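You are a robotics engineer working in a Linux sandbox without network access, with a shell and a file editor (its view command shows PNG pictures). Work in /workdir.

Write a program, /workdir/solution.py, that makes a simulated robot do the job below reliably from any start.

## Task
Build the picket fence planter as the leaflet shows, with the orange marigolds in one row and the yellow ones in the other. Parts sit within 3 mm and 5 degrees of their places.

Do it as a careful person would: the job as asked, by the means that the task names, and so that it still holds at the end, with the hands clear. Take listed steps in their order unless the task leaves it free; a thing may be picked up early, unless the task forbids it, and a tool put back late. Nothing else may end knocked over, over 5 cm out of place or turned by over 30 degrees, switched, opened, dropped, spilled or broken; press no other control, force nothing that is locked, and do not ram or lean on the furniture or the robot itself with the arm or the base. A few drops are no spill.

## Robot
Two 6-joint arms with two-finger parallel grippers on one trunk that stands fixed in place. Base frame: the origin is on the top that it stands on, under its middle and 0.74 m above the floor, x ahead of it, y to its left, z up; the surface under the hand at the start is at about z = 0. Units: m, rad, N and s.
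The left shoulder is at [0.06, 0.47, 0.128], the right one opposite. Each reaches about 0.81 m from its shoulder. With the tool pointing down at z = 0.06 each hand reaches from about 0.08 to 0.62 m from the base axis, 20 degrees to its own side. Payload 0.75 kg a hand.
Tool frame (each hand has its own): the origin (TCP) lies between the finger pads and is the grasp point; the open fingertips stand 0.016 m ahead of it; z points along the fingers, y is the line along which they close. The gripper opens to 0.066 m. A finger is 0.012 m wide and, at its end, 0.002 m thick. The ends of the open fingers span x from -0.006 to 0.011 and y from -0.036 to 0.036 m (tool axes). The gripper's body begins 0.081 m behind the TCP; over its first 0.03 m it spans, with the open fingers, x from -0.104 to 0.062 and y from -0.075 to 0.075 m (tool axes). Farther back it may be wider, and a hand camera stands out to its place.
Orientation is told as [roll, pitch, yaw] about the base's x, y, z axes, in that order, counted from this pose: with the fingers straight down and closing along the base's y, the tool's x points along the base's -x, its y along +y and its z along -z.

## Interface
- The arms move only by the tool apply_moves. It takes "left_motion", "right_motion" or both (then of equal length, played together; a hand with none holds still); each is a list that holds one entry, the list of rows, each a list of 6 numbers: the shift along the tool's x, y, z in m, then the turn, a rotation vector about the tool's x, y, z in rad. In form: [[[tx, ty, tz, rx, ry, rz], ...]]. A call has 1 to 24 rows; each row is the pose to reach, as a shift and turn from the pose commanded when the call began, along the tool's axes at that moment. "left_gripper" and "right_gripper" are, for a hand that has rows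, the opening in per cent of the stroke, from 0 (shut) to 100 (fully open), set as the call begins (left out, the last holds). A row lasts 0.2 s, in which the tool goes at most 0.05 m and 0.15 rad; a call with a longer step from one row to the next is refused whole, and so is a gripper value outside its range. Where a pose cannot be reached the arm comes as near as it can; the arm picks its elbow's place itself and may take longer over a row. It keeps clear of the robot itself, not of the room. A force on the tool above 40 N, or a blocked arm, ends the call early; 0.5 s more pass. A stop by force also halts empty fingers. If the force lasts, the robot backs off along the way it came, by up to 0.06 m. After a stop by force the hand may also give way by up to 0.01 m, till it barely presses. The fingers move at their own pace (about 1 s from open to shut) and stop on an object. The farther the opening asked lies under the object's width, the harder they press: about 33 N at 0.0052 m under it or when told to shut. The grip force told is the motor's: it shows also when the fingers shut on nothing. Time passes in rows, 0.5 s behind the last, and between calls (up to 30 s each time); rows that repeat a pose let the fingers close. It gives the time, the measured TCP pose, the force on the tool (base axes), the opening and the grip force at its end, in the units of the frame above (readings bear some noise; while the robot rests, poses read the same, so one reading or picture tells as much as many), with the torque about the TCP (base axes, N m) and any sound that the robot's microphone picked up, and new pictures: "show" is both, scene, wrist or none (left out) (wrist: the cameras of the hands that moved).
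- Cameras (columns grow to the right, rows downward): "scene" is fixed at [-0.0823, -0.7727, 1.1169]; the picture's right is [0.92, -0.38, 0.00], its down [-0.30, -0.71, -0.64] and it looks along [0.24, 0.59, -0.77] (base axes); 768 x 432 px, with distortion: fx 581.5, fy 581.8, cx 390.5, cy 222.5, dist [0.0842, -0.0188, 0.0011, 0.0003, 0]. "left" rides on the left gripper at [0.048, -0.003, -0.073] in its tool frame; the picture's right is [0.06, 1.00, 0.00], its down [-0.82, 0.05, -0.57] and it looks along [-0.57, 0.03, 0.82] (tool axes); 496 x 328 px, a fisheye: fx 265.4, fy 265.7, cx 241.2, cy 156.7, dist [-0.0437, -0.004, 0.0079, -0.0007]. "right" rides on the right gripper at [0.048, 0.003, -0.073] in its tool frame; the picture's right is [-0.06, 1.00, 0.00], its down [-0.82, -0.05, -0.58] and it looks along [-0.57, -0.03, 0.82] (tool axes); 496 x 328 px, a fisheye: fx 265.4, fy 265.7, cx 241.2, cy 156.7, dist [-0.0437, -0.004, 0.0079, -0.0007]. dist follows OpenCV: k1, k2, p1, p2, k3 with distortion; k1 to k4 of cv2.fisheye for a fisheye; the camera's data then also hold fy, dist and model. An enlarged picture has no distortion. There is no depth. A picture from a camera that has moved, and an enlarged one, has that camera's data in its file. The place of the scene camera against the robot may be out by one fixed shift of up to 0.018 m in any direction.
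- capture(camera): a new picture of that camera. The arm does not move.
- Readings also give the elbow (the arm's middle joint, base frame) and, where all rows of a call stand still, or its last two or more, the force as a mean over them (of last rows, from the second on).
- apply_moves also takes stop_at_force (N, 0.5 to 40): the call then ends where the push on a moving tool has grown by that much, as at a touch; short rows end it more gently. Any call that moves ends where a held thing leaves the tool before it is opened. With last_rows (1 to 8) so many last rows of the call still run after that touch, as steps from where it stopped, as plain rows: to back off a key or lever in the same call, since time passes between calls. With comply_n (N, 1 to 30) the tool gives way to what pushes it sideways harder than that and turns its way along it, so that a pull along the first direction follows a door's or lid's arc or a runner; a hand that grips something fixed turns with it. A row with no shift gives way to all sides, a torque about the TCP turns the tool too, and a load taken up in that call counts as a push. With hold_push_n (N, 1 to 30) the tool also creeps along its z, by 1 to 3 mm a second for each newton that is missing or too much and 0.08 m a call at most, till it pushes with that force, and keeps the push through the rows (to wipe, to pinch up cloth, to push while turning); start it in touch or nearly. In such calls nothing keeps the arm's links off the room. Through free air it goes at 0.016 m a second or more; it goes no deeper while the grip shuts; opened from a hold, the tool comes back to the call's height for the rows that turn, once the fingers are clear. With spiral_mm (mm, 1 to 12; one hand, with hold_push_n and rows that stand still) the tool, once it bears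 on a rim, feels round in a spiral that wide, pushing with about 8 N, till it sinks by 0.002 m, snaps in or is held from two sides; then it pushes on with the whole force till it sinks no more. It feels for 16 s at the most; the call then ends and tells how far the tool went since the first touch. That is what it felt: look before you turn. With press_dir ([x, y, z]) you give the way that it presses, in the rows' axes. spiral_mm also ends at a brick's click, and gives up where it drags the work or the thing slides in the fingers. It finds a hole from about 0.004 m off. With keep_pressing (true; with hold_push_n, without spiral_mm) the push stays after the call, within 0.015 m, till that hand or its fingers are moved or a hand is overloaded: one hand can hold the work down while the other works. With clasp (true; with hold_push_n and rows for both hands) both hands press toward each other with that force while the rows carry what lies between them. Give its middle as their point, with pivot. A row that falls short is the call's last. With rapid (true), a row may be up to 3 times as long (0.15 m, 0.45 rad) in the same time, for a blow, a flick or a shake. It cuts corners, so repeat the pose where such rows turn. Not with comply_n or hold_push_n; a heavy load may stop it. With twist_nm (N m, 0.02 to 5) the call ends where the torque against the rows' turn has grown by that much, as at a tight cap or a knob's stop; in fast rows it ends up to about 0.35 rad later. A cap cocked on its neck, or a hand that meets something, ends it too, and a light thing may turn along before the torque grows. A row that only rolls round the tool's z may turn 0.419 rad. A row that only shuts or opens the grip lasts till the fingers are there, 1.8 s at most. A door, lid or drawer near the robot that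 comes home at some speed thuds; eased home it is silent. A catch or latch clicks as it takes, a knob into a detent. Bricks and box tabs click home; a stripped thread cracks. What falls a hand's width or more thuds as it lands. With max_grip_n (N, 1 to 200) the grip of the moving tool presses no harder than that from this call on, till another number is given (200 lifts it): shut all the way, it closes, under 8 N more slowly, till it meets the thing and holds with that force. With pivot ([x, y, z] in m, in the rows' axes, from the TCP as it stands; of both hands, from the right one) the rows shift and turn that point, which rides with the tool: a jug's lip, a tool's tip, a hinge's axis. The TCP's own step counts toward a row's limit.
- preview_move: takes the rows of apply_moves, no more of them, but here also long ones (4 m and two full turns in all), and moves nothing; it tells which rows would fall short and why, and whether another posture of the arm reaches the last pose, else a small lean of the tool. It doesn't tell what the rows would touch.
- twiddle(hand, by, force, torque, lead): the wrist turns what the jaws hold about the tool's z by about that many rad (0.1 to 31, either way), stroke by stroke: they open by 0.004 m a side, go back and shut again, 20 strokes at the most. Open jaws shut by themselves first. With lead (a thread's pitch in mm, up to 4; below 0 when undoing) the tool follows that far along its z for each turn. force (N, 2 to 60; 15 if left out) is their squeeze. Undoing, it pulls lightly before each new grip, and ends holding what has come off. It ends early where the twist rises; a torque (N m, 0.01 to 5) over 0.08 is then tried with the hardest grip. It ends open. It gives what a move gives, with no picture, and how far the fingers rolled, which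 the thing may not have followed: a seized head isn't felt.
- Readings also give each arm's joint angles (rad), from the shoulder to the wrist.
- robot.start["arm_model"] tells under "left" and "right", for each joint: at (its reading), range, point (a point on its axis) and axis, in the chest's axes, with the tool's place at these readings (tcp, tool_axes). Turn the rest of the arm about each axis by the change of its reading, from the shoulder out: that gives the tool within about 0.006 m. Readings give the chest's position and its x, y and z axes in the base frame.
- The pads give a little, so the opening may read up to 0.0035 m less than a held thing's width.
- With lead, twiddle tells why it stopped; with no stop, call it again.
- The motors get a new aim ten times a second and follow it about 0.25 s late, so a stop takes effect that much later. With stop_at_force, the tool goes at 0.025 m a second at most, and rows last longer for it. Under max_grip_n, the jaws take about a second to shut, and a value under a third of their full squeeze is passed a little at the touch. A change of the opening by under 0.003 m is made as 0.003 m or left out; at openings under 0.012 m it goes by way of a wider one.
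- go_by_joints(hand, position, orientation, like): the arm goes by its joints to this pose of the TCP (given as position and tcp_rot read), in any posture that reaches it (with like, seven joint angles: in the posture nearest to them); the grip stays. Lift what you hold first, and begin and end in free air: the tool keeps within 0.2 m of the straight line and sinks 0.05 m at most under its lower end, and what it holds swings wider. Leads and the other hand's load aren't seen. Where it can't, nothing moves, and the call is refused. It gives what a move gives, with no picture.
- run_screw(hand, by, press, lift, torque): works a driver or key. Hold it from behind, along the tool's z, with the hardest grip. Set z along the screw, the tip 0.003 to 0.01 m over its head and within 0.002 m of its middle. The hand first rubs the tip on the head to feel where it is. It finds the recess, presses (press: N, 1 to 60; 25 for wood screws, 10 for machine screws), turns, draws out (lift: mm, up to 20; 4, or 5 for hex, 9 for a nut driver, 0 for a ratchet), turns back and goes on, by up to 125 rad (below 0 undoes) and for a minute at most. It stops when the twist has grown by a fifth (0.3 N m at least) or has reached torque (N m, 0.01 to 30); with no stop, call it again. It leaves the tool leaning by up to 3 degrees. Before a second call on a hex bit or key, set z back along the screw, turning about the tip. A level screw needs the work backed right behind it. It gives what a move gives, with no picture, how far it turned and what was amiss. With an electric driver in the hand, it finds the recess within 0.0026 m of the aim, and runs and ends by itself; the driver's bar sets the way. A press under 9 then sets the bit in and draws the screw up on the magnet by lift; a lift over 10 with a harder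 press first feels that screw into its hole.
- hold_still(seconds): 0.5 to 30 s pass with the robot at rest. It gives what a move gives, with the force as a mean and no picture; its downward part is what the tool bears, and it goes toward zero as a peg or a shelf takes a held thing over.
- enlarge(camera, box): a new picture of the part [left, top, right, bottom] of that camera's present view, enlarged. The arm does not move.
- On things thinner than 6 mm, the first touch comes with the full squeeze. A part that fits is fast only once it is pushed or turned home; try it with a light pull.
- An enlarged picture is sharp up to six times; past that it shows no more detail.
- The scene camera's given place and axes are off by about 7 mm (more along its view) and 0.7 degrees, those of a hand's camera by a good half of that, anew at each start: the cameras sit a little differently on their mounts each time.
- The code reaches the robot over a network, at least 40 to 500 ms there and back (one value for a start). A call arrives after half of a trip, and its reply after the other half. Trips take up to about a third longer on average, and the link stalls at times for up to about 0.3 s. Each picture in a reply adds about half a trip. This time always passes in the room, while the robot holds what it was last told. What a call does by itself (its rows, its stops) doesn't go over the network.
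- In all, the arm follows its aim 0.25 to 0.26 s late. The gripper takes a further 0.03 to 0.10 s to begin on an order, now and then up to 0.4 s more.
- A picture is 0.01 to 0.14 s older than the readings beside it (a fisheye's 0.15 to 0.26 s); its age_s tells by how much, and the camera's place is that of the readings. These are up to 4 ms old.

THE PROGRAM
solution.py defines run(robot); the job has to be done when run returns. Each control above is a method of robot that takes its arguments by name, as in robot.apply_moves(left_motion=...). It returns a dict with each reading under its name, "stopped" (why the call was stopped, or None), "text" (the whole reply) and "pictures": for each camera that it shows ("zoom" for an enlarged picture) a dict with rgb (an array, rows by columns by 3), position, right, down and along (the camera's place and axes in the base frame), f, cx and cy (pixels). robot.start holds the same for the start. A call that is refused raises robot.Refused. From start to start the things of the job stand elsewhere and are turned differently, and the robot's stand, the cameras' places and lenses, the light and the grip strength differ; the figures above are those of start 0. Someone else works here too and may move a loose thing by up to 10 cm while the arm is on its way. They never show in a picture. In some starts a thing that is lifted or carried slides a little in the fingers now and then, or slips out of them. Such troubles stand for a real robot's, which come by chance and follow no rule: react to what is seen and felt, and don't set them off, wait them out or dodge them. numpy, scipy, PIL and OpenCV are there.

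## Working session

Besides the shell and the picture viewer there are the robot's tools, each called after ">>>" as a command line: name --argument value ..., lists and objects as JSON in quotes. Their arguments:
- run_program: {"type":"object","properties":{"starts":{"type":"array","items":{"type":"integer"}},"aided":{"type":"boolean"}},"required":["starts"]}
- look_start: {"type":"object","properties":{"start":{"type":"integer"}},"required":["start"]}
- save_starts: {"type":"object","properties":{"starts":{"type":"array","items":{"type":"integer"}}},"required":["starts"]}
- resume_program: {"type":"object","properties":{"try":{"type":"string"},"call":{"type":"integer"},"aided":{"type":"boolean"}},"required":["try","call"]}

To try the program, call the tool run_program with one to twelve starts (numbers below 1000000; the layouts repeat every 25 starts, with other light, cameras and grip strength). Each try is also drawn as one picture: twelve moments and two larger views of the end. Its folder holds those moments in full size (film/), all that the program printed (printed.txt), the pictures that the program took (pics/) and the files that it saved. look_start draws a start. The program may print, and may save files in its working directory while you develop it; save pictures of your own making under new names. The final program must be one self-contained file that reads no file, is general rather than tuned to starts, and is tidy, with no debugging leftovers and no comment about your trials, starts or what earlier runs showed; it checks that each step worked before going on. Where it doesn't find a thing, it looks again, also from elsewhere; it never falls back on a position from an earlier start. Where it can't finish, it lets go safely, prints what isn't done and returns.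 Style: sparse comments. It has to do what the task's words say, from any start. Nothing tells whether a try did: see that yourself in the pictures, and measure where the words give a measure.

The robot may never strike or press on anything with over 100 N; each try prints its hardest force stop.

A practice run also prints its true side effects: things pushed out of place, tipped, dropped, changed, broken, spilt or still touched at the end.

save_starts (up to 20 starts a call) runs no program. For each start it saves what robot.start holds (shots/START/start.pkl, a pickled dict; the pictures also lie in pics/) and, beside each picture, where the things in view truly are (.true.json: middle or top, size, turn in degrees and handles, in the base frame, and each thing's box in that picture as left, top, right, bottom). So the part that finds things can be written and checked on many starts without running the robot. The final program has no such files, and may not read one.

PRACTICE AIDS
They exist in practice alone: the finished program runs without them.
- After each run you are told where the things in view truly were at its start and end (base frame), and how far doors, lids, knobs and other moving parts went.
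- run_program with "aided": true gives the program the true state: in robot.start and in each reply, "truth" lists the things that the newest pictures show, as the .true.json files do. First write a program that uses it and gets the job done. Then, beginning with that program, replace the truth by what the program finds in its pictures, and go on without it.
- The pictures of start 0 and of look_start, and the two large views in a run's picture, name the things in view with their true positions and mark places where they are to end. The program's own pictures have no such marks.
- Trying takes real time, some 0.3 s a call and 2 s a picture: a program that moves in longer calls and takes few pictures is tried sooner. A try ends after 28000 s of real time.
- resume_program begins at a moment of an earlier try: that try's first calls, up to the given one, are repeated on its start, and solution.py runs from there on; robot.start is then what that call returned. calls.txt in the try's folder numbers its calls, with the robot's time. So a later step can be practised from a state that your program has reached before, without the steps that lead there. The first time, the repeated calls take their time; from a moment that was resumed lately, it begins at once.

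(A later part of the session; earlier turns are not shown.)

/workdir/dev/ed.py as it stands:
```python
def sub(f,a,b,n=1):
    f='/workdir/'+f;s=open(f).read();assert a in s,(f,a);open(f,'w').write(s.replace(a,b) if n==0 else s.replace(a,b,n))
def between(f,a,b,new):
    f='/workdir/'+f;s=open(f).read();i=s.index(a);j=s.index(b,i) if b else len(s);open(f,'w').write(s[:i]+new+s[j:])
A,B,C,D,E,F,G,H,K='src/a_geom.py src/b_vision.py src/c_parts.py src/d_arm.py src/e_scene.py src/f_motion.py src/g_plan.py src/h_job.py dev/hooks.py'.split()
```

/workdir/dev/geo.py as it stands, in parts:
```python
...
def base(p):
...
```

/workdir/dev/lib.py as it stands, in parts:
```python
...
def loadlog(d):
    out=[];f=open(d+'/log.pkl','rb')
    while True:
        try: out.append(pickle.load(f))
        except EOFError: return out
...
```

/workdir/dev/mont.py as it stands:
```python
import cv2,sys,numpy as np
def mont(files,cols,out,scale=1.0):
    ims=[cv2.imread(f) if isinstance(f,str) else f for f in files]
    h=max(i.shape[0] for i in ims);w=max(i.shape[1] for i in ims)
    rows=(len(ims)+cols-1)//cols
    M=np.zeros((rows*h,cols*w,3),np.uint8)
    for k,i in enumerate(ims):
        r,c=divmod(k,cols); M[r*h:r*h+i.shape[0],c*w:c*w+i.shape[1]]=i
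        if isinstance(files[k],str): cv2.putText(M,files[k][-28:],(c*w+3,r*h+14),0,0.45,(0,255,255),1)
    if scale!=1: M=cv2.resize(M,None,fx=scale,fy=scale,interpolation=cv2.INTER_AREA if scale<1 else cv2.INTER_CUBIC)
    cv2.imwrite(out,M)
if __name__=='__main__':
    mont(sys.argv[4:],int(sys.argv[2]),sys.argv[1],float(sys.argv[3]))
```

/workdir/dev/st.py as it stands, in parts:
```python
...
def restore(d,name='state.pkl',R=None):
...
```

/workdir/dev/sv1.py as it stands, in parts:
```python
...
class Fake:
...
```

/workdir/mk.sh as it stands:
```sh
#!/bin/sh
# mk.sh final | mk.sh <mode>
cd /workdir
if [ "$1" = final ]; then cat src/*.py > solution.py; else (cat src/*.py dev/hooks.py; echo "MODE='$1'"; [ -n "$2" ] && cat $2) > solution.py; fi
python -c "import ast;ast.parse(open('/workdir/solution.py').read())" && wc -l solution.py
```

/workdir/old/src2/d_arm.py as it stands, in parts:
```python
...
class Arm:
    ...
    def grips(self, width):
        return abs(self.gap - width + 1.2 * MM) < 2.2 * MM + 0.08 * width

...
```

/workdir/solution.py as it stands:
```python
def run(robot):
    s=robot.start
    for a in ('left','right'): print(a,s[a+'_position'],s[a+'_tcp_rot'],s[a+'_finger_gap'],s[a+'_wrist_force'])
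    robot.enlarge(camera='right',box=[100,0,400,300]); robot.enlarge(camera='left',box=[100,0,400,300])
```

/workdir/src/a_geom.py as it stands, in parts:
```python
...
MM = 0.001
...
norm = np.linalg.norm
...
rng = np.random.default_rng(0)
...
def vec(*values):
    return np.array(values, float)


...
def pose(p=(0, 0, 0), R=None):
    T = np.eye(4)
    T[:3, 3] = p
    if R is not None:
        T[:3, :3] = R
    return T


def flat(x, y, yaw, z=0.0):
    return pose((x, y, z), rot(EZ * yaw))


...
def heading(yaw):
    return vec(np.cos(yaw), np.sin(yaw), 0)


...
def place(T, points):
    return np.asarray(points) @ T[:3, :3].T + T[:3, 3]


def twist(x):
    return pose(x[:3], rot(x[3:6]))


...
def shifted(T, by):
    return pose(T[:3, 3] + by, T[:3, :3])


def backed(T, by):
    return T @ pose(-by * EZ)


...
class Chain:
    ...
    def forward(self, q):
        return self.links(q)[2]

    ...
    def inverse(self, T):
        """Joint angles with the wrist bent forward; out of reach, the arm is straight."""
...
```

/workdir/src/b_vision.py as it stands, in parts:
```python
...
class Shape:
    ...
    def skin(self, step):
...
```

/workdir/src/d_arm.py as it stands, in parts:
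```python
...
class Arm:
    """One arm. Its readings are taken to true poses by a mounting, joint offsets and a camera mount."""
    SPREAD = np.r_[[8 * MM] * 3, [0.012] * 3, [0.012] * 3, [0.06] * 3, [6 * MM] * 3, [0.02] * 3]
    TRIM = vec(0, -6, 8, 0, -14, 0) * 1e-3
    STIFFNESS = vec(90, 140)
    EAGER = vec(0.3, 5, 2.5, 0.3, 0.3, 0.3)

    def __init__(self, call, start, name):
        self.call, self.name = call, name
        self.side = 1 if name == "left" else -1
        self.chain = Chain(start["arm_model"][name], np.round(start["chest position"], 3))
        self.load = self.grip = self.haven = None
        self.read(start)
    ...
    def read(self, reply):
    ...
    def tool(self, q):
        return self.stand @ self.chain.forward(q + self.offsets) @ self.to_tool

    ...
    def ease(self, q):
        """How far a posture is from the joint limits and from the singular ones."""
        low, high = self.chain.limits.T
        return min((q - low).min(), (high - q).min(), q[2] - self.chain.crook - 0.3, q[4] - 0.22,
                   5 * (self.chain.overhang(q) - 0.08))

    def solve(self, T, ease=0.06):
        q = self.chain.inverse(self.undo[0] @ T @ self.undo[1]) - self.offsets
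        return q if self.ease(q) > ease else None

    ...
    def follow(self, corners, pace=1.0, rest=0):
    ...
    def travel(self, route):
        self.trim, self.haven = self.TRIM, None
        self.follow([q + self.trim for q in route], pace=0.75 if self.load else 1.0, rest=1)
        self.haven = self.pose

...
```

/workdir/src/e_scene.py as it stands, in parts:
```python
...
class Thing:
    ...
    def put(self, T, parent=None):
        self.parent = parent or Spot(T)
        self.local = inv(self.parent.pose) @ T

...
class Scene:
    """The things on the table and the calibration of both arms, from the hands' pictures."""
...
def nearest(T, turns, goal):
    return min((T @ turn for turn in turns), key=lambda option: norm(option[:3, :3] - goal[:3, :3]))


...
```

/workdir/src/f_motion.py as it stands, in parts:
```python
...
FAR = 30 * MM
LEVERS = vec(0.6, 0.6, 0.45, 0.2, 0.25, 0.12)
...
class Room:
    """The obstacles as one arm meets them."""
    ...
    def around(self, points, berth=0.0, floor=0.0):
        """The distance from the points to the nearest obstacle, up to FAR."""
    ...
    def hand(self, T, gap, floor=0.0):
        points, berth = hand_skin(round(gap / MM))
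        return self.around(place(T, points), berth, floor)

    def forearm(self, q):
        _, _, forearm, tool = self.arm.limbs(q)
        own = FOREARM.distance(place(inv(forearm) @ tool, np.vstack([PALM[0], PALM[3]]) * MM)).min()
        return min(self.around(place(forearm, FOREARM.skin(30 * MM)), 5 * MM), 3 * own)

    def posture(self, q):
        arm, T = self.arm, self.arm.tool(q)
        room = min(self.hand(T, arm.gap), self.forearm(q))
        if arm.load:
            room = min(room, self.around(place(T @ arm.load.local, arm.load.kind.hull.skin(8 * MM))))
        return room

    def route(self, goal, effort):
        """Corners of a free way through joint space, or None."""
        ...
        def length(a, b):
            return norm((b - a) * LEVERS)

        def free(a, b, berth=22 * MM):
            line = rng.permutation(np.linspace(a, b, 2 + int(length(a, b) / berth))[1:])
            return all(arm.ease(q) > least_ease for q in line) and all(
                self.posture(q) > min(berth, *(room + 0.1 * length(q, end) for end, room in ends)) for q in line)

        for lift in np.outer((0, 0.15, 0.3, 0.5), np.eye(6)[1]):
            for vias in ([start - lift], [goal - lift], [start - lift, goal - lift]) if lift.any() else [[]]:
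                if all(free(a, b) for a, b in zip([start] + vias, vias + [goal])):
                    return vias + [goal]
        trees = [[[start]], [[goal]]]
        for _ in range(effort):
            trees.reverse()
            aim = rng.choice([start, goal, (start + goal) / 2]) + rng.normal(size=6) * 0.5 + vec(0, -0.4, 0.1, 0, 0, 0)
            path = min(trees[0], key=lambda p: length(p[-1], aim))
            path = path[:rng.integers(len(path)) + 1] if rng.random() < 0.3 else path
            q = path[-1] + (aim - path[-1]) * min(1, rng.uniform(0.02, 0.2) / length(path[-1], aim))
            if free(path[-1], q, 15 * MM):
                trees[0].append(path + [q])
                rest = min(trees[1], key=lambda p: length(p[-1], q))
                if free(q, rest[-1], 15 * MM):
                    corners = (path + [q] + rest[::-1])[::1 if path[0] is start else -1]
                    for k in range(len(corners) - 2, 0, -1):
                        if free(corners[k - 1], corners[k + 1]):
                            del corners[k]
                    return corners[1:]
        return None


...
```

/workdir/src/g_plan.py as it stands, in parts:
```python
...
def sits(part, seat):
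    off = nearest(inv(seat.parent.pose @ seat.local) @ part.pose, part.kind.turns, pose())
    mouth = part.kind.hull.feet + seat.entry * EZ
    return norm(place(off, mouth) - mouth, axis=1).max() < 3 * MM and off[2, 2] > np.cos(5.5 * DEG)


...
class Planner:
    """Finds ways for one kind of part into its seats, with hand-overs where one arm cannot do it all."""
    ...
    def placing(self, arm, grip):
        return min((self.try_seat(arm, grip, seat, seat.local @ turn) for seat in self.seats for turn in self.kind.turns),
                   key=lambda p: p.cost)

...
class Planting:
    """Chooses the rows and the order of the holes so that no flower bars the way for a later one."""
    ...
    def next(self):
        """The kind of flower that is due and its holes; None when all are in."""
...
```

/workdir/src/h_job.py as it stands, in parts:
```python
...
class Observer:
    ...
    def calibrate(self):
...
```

>>> resume_program --try "026_start130" --call 786

```text
start 130: the program ran to its end; ended at 1368 s after 2 calls; force stops 0; side effects: marigold2 is still touched; picture: runs/027_start130/film.png
truly, at the start (base frame, m): planter base middle [0.298, -0.054, 0.035], turned -77.0 degrees; stem block middle [0.141, -0.027, 0.018], turned -71.0 degrees; long fence panel middle [0.272, 0.26, 0.043], turned -90.0 degrees; long fence panel middle [0.328, 0.26, 0.043], turned -90.0 degrees; short fence panel middle [0.268, -0.367, 0.043], turned -88.0 degrees; short fence panel middle [0.324, -0.365, 0.043], turned -88.0 degrees; plastic marigold middle [0.205, 0.188, 0.011], turned 152.0 degrees; plastic marigold middle [0.391, 0.169, 0.011], turned 146.0 degrees; plastic marigold middle [0.126, 0.213, 0.011], turned 105.0 degrees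; plastic marigold middle [0.449, -0.122, 0.011], turned 6.0 degrees; plastic marigold middle [0.337, -0.451, 0.011], turned 39.0 degrees; plastic marigold middle [0.062, -0.229, 0.01], turned -12.0 degrees; flower stand middle [0.245, 0.115, 0.02], turned 0.0 degrees; flower stand middle [0.245, -0.215, 0.02], turned 0.0 degrees; long panel holder middle [0.3, 0.26, 0.01], turned -90.0 degrees; short panel holder middle [0.296, -0.366, 0.01], turned -88.0 degrees
truly, at the end (base frame, m): planter base middle [0.3, -0.065, 0.035], turned -75.0 degrees; stem block middle [0.301, -0.065, 0.03], turned 105.0 degrees; long fence panel middle [0.26, -0.077, 0.047], turned -76.0 degrees; long fence panel middle [0.341, -0.055, 0.047], turned 105.0 degrees; short fence panel middle [0.278, 0.019, 0.047], turned -165.0 degrees; short fence panel middle [0.322, -0.149, 0.047], turned 15.0 degrees; plastic marigold middle [0.266, -0.011, 0.067], turned -6.0 degrees; plastic marigold middle [0.319, -0.075, 0.082], turned 94.0 degrees; plastic marigold middle [0.296, -0.107, 0.068], turned 115.0 degrees; plastic marigold middle [0.333, -0.124, 0.082], turned -165.0 degrees; plastic marigold middle [0.282, -0.057, 0.067], turned 132.0 degrees; plastic marigold middle [0.306, -0.027, 0.082], turned 76.0 degrees; flower stand middle [0.245, -0.215, 0.02], turned 0.0 degrees; flower stand middle [0.245, 0.115, 0.02], turned 0.0 degrees; short panel holder middle [0.302, -0.365, 0.01], turned -88.0 degrees; leaflet middle [0.594, 0.038, 0.133], turned -90.0 degrees
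left [0.2853, -0.1011, 0.0843] [-0.049, 0.97, 3.1] 0.0199 [-1.9, 11.4, -1.9]
right [0.3797, -0.0981, 0.2539] [-0.379, 0.063, -2.76] 0.066 [-1.9, -2.0, -0.9]
```

>>> resume_program --try "026_start130" --call 789

```text
start 130: the program ran to its end; ended at 1371 s after 2 calls; force stops 0; side effects: none; picture: runs/028_start130/film.png
truly, at the start (base frame, m): planter base middle [0.298, -0.054, 0.035], turned -77.0 degrees; stem block middle [0.141, -0.027, 0.018], turned -71.0 degrees; long fence panel middle [0.272, 0.26, 0.043], turned -90.0 degrees; long fence panel middle [0.328, 0.26, 0.043], turned -90.0 degrees; short fence panel middle [0.268, -0.367, 0.043], turned -88.0 degrees; short fence panel middle [0.324, -0.365, 0.043], turned -88.0 degrees; plastic marigold middle [0.205, 0.188, 0.011], turned 152.0 degrees; plastic marigold middle [0.391, 0.169, 0.011], turned 146.0 degrees; plastic marigold middle [0.126, 0.213, 0.011], turned 105.0 degrees; plastic marigold middle [0.449, -0.122, 0.011], turned 6.0 degrees; plastic marigold middle [0.337, -0.451, 0.011], turned 39.0 degrees; plastic marigold middle [0.062, -0.229, 0.01], turned -12.0 degrees; flower stand middle [0.245, 0.115, 0.02], turned 0.0 degrees; flower stand middle [0.245, -0.215, 0.02], turned 0.0 degrees; long panel holder middle [0.3, 0.26, 0.01], turned -90.0 degrees; short panel holder middle [0.296, -0.366, 0.01], turned -88.0 degrees
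truly, at the end (base frame, m): planter base middle [0.3, -0.065, 0.035], turned -75.0 degrees; stem block middle [0.301, -0.065, 0.03], turned 105.0 degrees; long fence panel middle [0.26, -0.077, 0.047], turned -76.0 degrees; long fence panel middle [0.341, -0.055, 0.047], turned 105.0 degrees; short fence panel middle [0.278, 0.019, 0.047], turned -165.0 degrees; short fence panel middle [0.322, -0.149, 0.047], turned 15.0 degrees; plastic marigold middle [0.267, -0.011, 0.067], turned -6.0 degrees; plastic marigold middle [0.319, -0.075, 0.082], turned 94.0 degrees; plastic marigold middle [0.296, -0.107, 0.067], turned 112.0 degrees; plastic marigold middle [0.332, -0.124, 0.082], turned -165.0 degrees; plastic marigold middle [0.283, -0.057, 0.067], turned 132.0 degrees; plastic marigold middle [0.306, -0.027, 0.082], turned 76.0 degrees; flower stand middle [0.245, -0.215, 0.02], turned 0.0 degrees; flower stand middle [0.245, 0.115, 0.02], turned 0.0 degrees; short panel holder middle [0.302, -0.365, 0.01], turned -88.0 degrees; leaflet middle [0.594, 0.038, 0.133], turned -90.0 degrees
left [0.2597, -0.101, 0.099] [-0.061, 0.97, 3.089] 0.0199 [0.2, -8.9, -2.9]
right [0.3797, -0.0981, 0.2538] [-0.379, 0.063, -2.76] 0.066 [-2.3, -1.9, -1.0]
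```

>>> resume_program --try "026_start130" --call 792

```text
start 130: the program ran to its end; ended at 1379 s after 2 calls; force stops 0; side effects: none; picture: runs/029_start130/film.png
truly, at the start (base frame, m): planter base middle [0.298, -0.054, 0.035], turned -77.0 degrees; stem block middle [0.141, -0.027, 0.018], turned -71.0 degrees; long fence panel middle [0.272, 0.26, 0.043], turned -90.0 degrees; long fence panel middle [0.328, 0.26, 0.043], turned -90.0 degrees; short fence panel middle [0.268, -0.367, 0.043], turned -88.0 degrees; short fence panel middle [0.324, -0.365, 0.043], turned -88.0 degrees; plastic marigold middle [0.205, 0.188, 0.011], turned 152.0 degrees; plastic marigold middle [0.391, 0.169, 0.011], turned 146.0 degrees; plastic marigold middle [0.126, 0.213, 0.011], turned 105.0 degrees; plastic marigold middle [0.449, -0.122, 0.011], turned 6.0 degrees; plastic marigold middle [0.337, -0.451, 0.011], turned 39.0 degrees; plastic marigold middle [0.062, -0.229, 0.01], turned -12.0 degrees; flower stand middle [0.245, 0.115, 0.02], turned 0.0 degrees; flower stand middle [0.245, -0.215, 0.02], turned 0.0 degrees; long panel holder middle [0.3, 0.26, 0.01], turned -90.0 degrees; short panel holder middle [0.296, -0.366, 0.01], turned -88.0 degrees
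truly, at the end (base frame, m): planter base middle [0.3, -0.065, 0.035], turned -75.0 degrees; stem block middle [0.3, -0.059, 0.047], turned 106.0 degrees; long fence panel middle [0.26, -0.077, 0.047], turned -76.0 degrees; long fence panel middle [0.341, -0.055, 0.047], turned 105.0 degrees; short fence panel middle [0.278, 0.019, 0.047], turned -165.0 degrees; short fence panel middle [0.322, -0.149, 0.047], turned 15.0 degrees; plastic marigold middle [0.266, 0.004, 0.065], turned -6.0 degrees; plastic marigold middle [0.32, -0.057, 0.079], turned 87.0 degrees; plastic marigold middle [0.293, -0.096, 0.065], turned 114.0 degrees; plastic marigold middle [0.333, -0.107, 0.079], turned -165.0 degrees; plastic marigold middle [0.278, -0.046, 0.065], turned 128.0 degrees; plastic marigold middle [0.306, -0.007, 0.08], turned 149.0 degrees; flower stand middle [0.245, -0.215, 0.02], turned 0.0 degrees; leaflet middle [0.594, 0.038, 0.133], turned -90.0 degrees; long panel holder middle [0.301, 0.26, 0.01], turned -90.0 degrees; flower stand middle [0.245, 0.115, 0.02], turned 0.0 degrees
left [0.3289, 0.4375, 0.2762] [0.058, 0.017, -0.259] 0.0199 [5.7, -0.7, 3.0]
right [0.3798, -0.098, 0.2532] [-0.379, 0.063, -2.76] 0.066 [-1.9, -1.4, -0.7]
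```

```bash
cd /workdir && ./mk.sh final && cd dev && cat > rt.py <<'EOF'
from st import *
from multiprocessing import Pool
def lagged(Q,tau=.2):
    q=Q[0].copy();out=[]
    for a,b in zip(Q,Q[1:]+Q[-1:]):
        for s in np.arange(1,9)/8:
            q=q+(a+(b-a)*s-q)*(1-np.exp(-.025/tau));out.append(q)
    return out
def job(d):
    sc=restore(d,'end.pkl');P=Planting(sc);R=[]
    for f in sc.flowers:
        seat=next((s for s in P.seats if f.known and sits(f,s)),None)
        if not seat: continue
        pl=Planner(sc,f.kind,[seat],skip=[f])
        for arm in sc.arms:
            G=[f.kind.grips[k] for k in rng.permutation(len(f.kind.grips))]
            c=next(((g,p) for g in G for p in [pl.placing(arm,g)] if p.cost<2.5),None)
            if not c: continue
            g,p=c;home=arm.q;arm.q=arm.solve(backed(shifted(seat.parent.pose@p.local@g.pose,p.stop*EZ),BACK_OFF));arm.gap=g.loose
            room=Room(sc,arm);t=time.process_time();route=room.route(home,1000);t=time.process_time()-t
            if route:
                arm.command=arm.chain.forward(arm.q+arm.TRIM);rows=[];arm.play=lambda p,**k:rows.extend(p);arm.travel(route)
                Q=[arm.q]+[q-arm.TRIM for q in rows]
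                R.append([room.posture(arm.q)*1000,min(map(room.posture,lagged(Q,1e-3)))*1000,min(map(room.posture,lagged(Q)))*1000,len(route),t,len(rows)])
            else: R.append([room.posture(arm.q)*1000,99,99,0,t,0])
            arm.q=home;arm.gap=STROKE
    return R
if __name__=='__main__':
    R=np.vstack([r for r in Pool(os.cpu_count()).map(job,sorted(glob.glob('/workdir/runs/02[25]_start*'))) if r])
    np.set_printoptions(precision=1)
    print(len(R),'fail',(R[:,3]==0).sum());print(np.percentile(R,[0,2,10,50,90,100],axis=0));print(R[np.argsort(R[:,2]-R[:,0].clip(0,15))[:10]])
EOF
nproc; time python rt.py
```

```text
2040 solution.py
2
227 fail 0
[[ 3.3  2.2  2.2  1.   0.   9. ]
 [ 5.1  6.1  4.8  1.   0.  14. ]
 [11.7 13.9 12.   1.   0.  16. ]
 [21.5 22.4 21.3  2.   0.  24. ]
 [30.  29.8 28.4  2.   0.1 30. ]
 [30.  30.  30.   3.   0.4 32. ]]
[[ 5.3  2.2  2.2  2.   0.4 24. ]
 [11.5 10.7 10.8  3.   0.1 29. ]
 [14.2 13.9 13.9  2.   0.2 25. ]
 [13.9 13.8 13.8  1.   0.  19. ]
 [ 9.1  9.2  9.   1.   0.  29. ]
 [14.4 14.3 14.3  2.   0.1 29. ]
 [12.3 12.5 12.3  1.   0.  26. ]
 [ 9.2  9.5  9.2  1.   0.  15. ]
 [13.1 13.6 13.1  1.   0.  26. ]
 [14.2 15.5 14.3  3.   0.2 30. ]]
real	1m9.589s
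user	2m5.710s
sys	0m0.316s
```

```bash
cd /workdir/dev && cat > rt2.py <<'EOF'
from rt import *
sc=restore('/workdir/runs/025_start5','end.pkl')
sc.base.parent.pose=nearest(flat(.3,-.065,-75*DEG),HALF_TURNS,sc.base.pose)@inv(sc.base.local)
P=Planting(sc)
print([(f.kind.name[0],(place(f.pose,f.kind.hull.middle)*1000).round()) for f in sc.flowers])
arm,o=sc.arms;home=arm.q
def rd(p,r): return pose(p,Rotation.from_euler('xyz',r).as_matrix()@DOWN)
o.q=o.chain.inverse(rd([0.3797,-0.0981,0.2538],[-0.379,0.063,-2.76]));o.gap=STROKE
arm.calibrate(np.zeros(18));arm.gap=.02
seat=min(P.seats,key=lambda s:norm((s.parent.pose@s.local)[:2,3]-(.296,-.107)));H=(seat.parent.pose@seat.local)[:3,3];print(H)
np.set_printoptions(precision=2)
for yaw in (3.14,3.14-.13,3.14+.13):
  T=rd(H+(0,0,.072),[0,.96,yaw])@pose(-.0105*EZ);arm.q=arm.solve(backed(T,BACK_OFF),0)
  if arm.q is None: continue
  room=Room(sc,arm);print('q',arm.q,'hand %.1f fore %.1f'%(room.hand(arm.pose,.02)*1000,room.forearm(arm.q)*1000))
  for k in range(4):
    route=room.route(home,1000)
    if not route: print(None);continue
    arm.command=arm.chain.forward(arm.q+arm.TRIM);rows=[];arm.play=lambda p,**k:rows.extend(p);arm.travel(route)
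    Q=[arm.q]+[q-arm.TRIM for q in rows]
    print(len(route),len(rows),route[0]-arm.q,[round(min(room.hand(arm.tool(q),.02) for q in lagged(Q,t))*1000,1) for t in (.001,.2)],round(min(map(room.forearm,lagged(Q)))*1000,1))
EOF
python rt2.py; cd ..; python dev/mont.py pics/m.png 2 0.9 runs/027_start130/pics/00[12]*.png runs/028_start130/pics/00[12]*.png; ls runs/028_start130/film runs/029_start130/film
```

```text
[('o', array([ 333., -113.,   81.])), ('o', array([313., -10.,  81.])), ('o', array([323., -58.,  81.])), ('y', array([272.,   2.,  66.])), ('y', array([296., -92.,  66.])), ('y', array([285., -43.,  66.]))]
[ 0.2942 -0.0934  0.012 ]
q [-1.54  0.88  0.87  0.97  1.44  1.44] hand 21.1 fore 13.5
3 29 [ 0.07 -0.16  0.09 -0.08 -0.1  -0.07] [np.float64(15.7), np.float64(15.8)] 13.7
4 32 [ 0.1  -0.06 -0.09  0.02 -0.08 -0.15] [np.float64(14.9), np.float64(14.8)] 13.7
2 26 [ 0.09 -0.36  0.01 -0.09  0.06 -0.19] [np.float64(16.8), np.float64(16.7)] 13.6
5 29 [ 0.07 -0.15  0.08 -0.13 -0.11 -0.14] [np.float64(15.2), np.float64(14.6)] 13.6
q [-1.53  0.75  1.11  1.01  1.27  1.43] hand 12.0 fore 15.8
7 36 [ 0.16 -0.21  0.05  0.03 -0.11 -0.01] [np.float64(13.9), np.float64(12.3)] 14.0
2 28 [ 0.2  -0.6   0.15 -0.14 -0.02 -0.22] [np.float64(14.0), np.float64(12.2)] 16.0
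3 27 [ 0.05 -0.2   0.11 -0.09  0.36  0.05] [np.float64(13.0), np.float64(12.1)] 15.9
2 26 [ 0.09 -0.24  0.12 -0.11  0.14 -0.32] [np.float64(13.2), np.float64(12.2)] 15.9
q [-1.54  1.07  0.5   0.96  1.65  1.52] hand 20.8 fore 12.6
9 34 [ 0.05 -0.24  0.1  -0.04  0.02 -0.1 ] [np.float64(15.4), np.float64(13.3)] 12.8
4 28 [ 0.1  -0.37  0.22 -0.37  0.05 -0.17] [np.float64(16.3), np.float64(15.4)] 12.8
3 27 [ 0.06 -0.43  0.15 -0.33 -0.13 -0.16] [np.float64(17.6), np.float64(17.7)] 12.7
7 37 [ 0.01 -0.14  0.04 -0.09  0.05 -0.02] [np.float64(13.6), np.float64(13.0)] 12.7
runs/028_start130/film:
00_1366s.png
01_1366s.png
02_1366s.png
03_1366s.png
04_1366s.png
05_1366s.png
06_1371s.png
07_1371s.png
08_1371s.png
09_1371s.png
10_1371s.png
11_1371s.png

runs/029_start130/film:
00_1366s.png
01_1366s.png
02_1366s.png
03_1366s.png
04_1366s.png
05_1366s.png
06_1379s.png
07_1379s.png
08_1379s.png
09_1379s.png
10_1379s.png
11_1379s.png[ WARN:0@0.007] global loadsave.cpp:275 findDecoder imread_('runs/027_start130/pics/00[12]*.png'): can't open/read file: check file path/integrity
[ WARN:0@0.007] global loadsave.cpp:275 findDecoder imread_('runs/028_start130/pics/00[12]*.png'): can't open/read file: check file path/integrity
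Traceback (most recent call last):
  File "/workdir/dev/mont.py", line 13, in <module>
    mont(sys.argv[4:],int(sys.argv[2]),sys.argv[1],float(sys.argv[3]))
    ~~~~^^^^^^^^^^^^^^^^^^^^^^^^^^^^^^^^^^^^^^^^^^^^^^^^^^^^^^^^^^^^^^
  File "/workdir/dev/mont.py", line 4, in mont
    h=max(i.shape[0] for i in ims);w=max(i.shape[1] for i in ims)
  File "/workdir/dev/mont.py", line 4, in <genexpr>
    h=max(i.shape[0] for i in ims);w=max(i.shape[1] for i in ims)
          ^^^^^^^
AttributeError: 'NoneType' object has no attribute 'shape'
```

```bash
cd /workdir/dev && cat > sag.py <<'EOF'
from st import *
R=[]
for d in sorted(glob.glob('/workdir/runs/02[25]_start*')):
    L=loadlog(d);sc=Scene(Fake(d))
    for n,k,r in L[1:]:
        if n=='go_by_joints': break
        if n!='apply_moves': continue
        for a in sc.arms:
            if a.name+'_motion' in k:
                rows=k[a.name+'_motion'][0];P=[a.command@twist(np.array(x)) for x in rows];a.command=P[-1];a.read(r)
                if len(rows)>6:
                    q=a.chain.inverse(a.command);T=a.chain.forward(q-a.TRIM);rest=rows[-1]==rows[-2]
                    dq=q-a.chain.inverse(P[-4])
                    e=place(a.reading,FINGERTIP*EZ)-place(T,FINGERTIP*EZ)
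                    R.append([rest,norm((T[:3,3]-a.chain.shoulder)[:2]),dq[1],e[2]*1000,e@heading(q[0])*1000,e@heading(q[0]+PI/2)*1000])
R=np.array(R);np.set_printoptions(precision=1)
for lo,hi in ((0,.35),(.35,.5),(.5,.6),(.6,.9)):
    for nm,m in (('up',R[:,2]<-.02),('down',R[:,2]>.02)):
        S=R[(R[:,0]>0)&(R[:,1]>lo)&(R[:,1]<hi)&m]
        if len(S): print(lo,nm,len(S),'z',np.percentile(S[:,3],[0,5,50,95,100]),'out',np.percentile(S[:,4],[0,50,100]),'side',np.percentile(S[:,5],[0,50,100]))
EOF
python sag.py
```

```text
0 up 620 z [-8.2 -4.9 -0.4  2.5  6. ] out [-5.7  3.3  8.7] side [-3.6 -0.2  4.9]
0 down 172 z [-0.2  0.7  3.4  7.3 10. ] out [-6.4 -1.5  3.5] side [-4.6  0.1  3.3]
0.35 up 240 z [-14.9 -12.   -6.2  -1.3   2.2] out [-4.9  0.2  7.4] side [-3.9 -0.1  4. ]
0.35 down 519 z [-1.5  0.4  3.6  9.  13.6] out [-7.6 -1.6  4.1] side [-4.7 -0.1  5.5]
0.5 up 44 z [-20.3 -16.6 -12.5  -9.1  -5.6] out [-3.4  0.6  8.9] side [-4.  -0.1  3.1]
0.5 down 401 z [-2.6 -0.5  2.7  6.4 10.9] out [-7.1 -1.1  3.9] side [-4.8  0.2  4.8]
0.6 up 2 z [-19.2 -19.1 -19.  -18.8 -18.8] out [-0.   0.5  1. ] side [-0.2  0.5  1.2]
0.6 down 124 z [-1.2 -0.3  2.7  5.6 10.6] out [-4.8 -0.6  2.4] side [-3.4  0.3  5.1]
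```

```bash
cd /workdir/dev && cat > e3.py <<'EOF'
from ed import *
sub(D,'''        self.trim, self.haven = self.TRIM, None
        self.follow([q + self.trim for q in route], pace=0.75 if self.load else 1.0, rest=1)
''','''        """Follows a route; a rising shoulder lags, so it is given a lead."""
        self.trim, self.haven = self.TRIM, None
        corners = [q + self.trim + self.LEAD * (leg[1][1] < leg[0][1]) for leg in zip([self.q] + route, route) for q in leg]
        self.follow(corners, pace=0.75 if self.load else 1.0, rest=1)
''')
sub(D,'''    STIFFNESS =''','''    LEAD = vec(0, -20, 0, 0, 0, 0) * 1e-3
    STIFFNESS =''')
between(F,'    def posture(self, q):','        for lift in','''    def clearances(self, q):
        """The room around the hand, the forearm and the load."""
        arm, T = self.arm, self.arm.tool(q)
        load = self.around(place(T @ arm.load.local, arm.load.kind.hull.skin(8 * MM))) if arm.load else FAR
        return vec(self.hand(T, arm.gap), self.forearm(q), load)

    def posture(self, q):
        return self.clearances(q).min()

    def route(self, goal, effort):
        """Corners of a free way through joint space, or None."""
        arm, start = self.arm, self.arm.q
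        ends = [(q, self.clearances(q) - 2 * MM) for q in (start, goal)]
        least_ease = min(0, arm.ease(start) - 0.02)

        def length(a, b):
            return norm((b - a) * LEVERS)

        def roomy(q, berth):
            eased = np.minimum(*(room + 0.1 * length(q, end) for end, room in ends))
            return np.all(self.clearances(q) > np.minimum(berth, eased))

        def free(a, b, berth=22 * MM):
            line = rng.permutation(np.linspace(a, b, 2 + int(length(a, b) / (14 * MM)))[1:])
            return all(arm.ease(q) > least_ease for q in line) and all(roomy(q, berth) for q in line)

''')
sub(F,'''        for _ in range(effort):
            trees.reverse()
''','''        for attempt in range(effort):
            trees.reverse()
            tight = (vec(22, 15, 20) if attempt < 500 else vec(16, 12, 15)) * MM
''')
sub(F,'free(path[-1], q, 15 * MM)','free(path[-1], q, tight)')
sub(F,'free(q, rest[-1], 15 * MM)','free(q, rest[-1], tight)')
for f in ('rt.py','rt2.py'): sub('dev/'+f,'arm.travel(route)','arm.LEAD=0;arm.travel(route)')
sub('dev/rt2.py','sc.base.parent.pose=','sc.block.put(sc.block.pose,sc.base);[t.put(t.pose,sc.base) for t in sc.parts];sc.base.parent.pose=')
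sub('dev/rt2.py','    route=room.route(home,1000)','    t=time.time();route=room.route(home,1000);print("%.0fs"%(time.time()-t),end=" ")')
sub('dev/rt2.py','route[0]-arm.q,[round(min(room.hand(arm.tool(q),.02) for q in lagged(Q,t))*1000,1) for t in (.001,.2)]','*[round(min(room.hand(arm.tool(q),.02) for q in lagged(Q,t))*1000,1) for t in (.001,.2)]')
EOF
python e3.py && python rt2.py && python rt.py
```

```text
[('o', array([ 333., -123.,   81.])), ('o', array([308., -21.,  81.])), ('o', array([321., -69.,  81.])), ('y', array([267., -11.,  66.])), ('y', array([ 295., -104.,   66.])), ('y', array([282., -55.,  66.]))]
[ 0.2928 -0.105   0.012 ]
q [-1.54  0.94  0.75  0.96  1.48  1.49] hand 21.9 fore 12.1
1s 4 32 21.9 21.9 12.1
1s 4 33 21.5 21.5 12.1
1s 4 40 21.9 21.9 12.1
1s 4 34 21.5 21.3 12.1
q [-1.53  0.8   1.02  1.    1.3   1.46] hand 12.5 fore 14.2
0s 4 32 12.3 12.3 14.2
0s 2 29 12.5 12.5 14.2
0s 4 33 12.5 12.5 14.2
1s 4 33 12.5 12.5 14.2
227 fail 0
[[ 2.9  2.9  2.9  1.   0.  14. ]
 [ 5.9  5.9  5.9  1.   0.  15.5]
 [11.5 11.5 11.3  1.   0.  19. ]
 [20.1 20.1 20.   2.   0.1 26. ]
 [30.  28.8 28.8  2.   0.1 31. ]
 [30.  30.  30.   3.   0.9 38. ]]
[[ 9.2  9.2  8.1  3.   0.3 28. ]
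 [14.7 14.7 14.1  1.   0.1 25. ]
 [11.5 11.5 11.3  1.   0.1 31. ]
 [14.7 14.6 14.6  2.   0.1 30. ]
 [11.5 11.5 11.5  2.   0.3 32. ]
 [ 9.2  9.2  9.2  2.   0.6 30. ]
 [13.5 13.5 13.4  1.   0.1 27. ]
 [ 9.9  9.9  9.9  1.   0.  17. ]
 [14.5 14.5 14.5  2.   0.1 22. ]
 [ 8.7  8.7  8.7  2.   0.1 35. ]]
```

```bash
cd /workdir/dev && python - <<'EOF'
from ed import *
between(D,'''        self.trim, self.haven = self.TRIM, None
        corners =''','        self.haven = self.pose','''        aims = [self.q + self.trim] + [q + self.TRIM for q in route]
        leads = [self.LEAD * (b[1] < a[1]) for a, b in zip([self.q] + route, route)]
        self.trim, self.haven = self.TRIM, None
        self.follow([q + lead for k, lead in enumerate(leads) for q in aims[k:k + 2]], 0.75 if self.load else 1.0, rest=1)
''')
EOF
cd .. && ./mk.sh full dev/x3.py
```

```text
2172 solution.py
```

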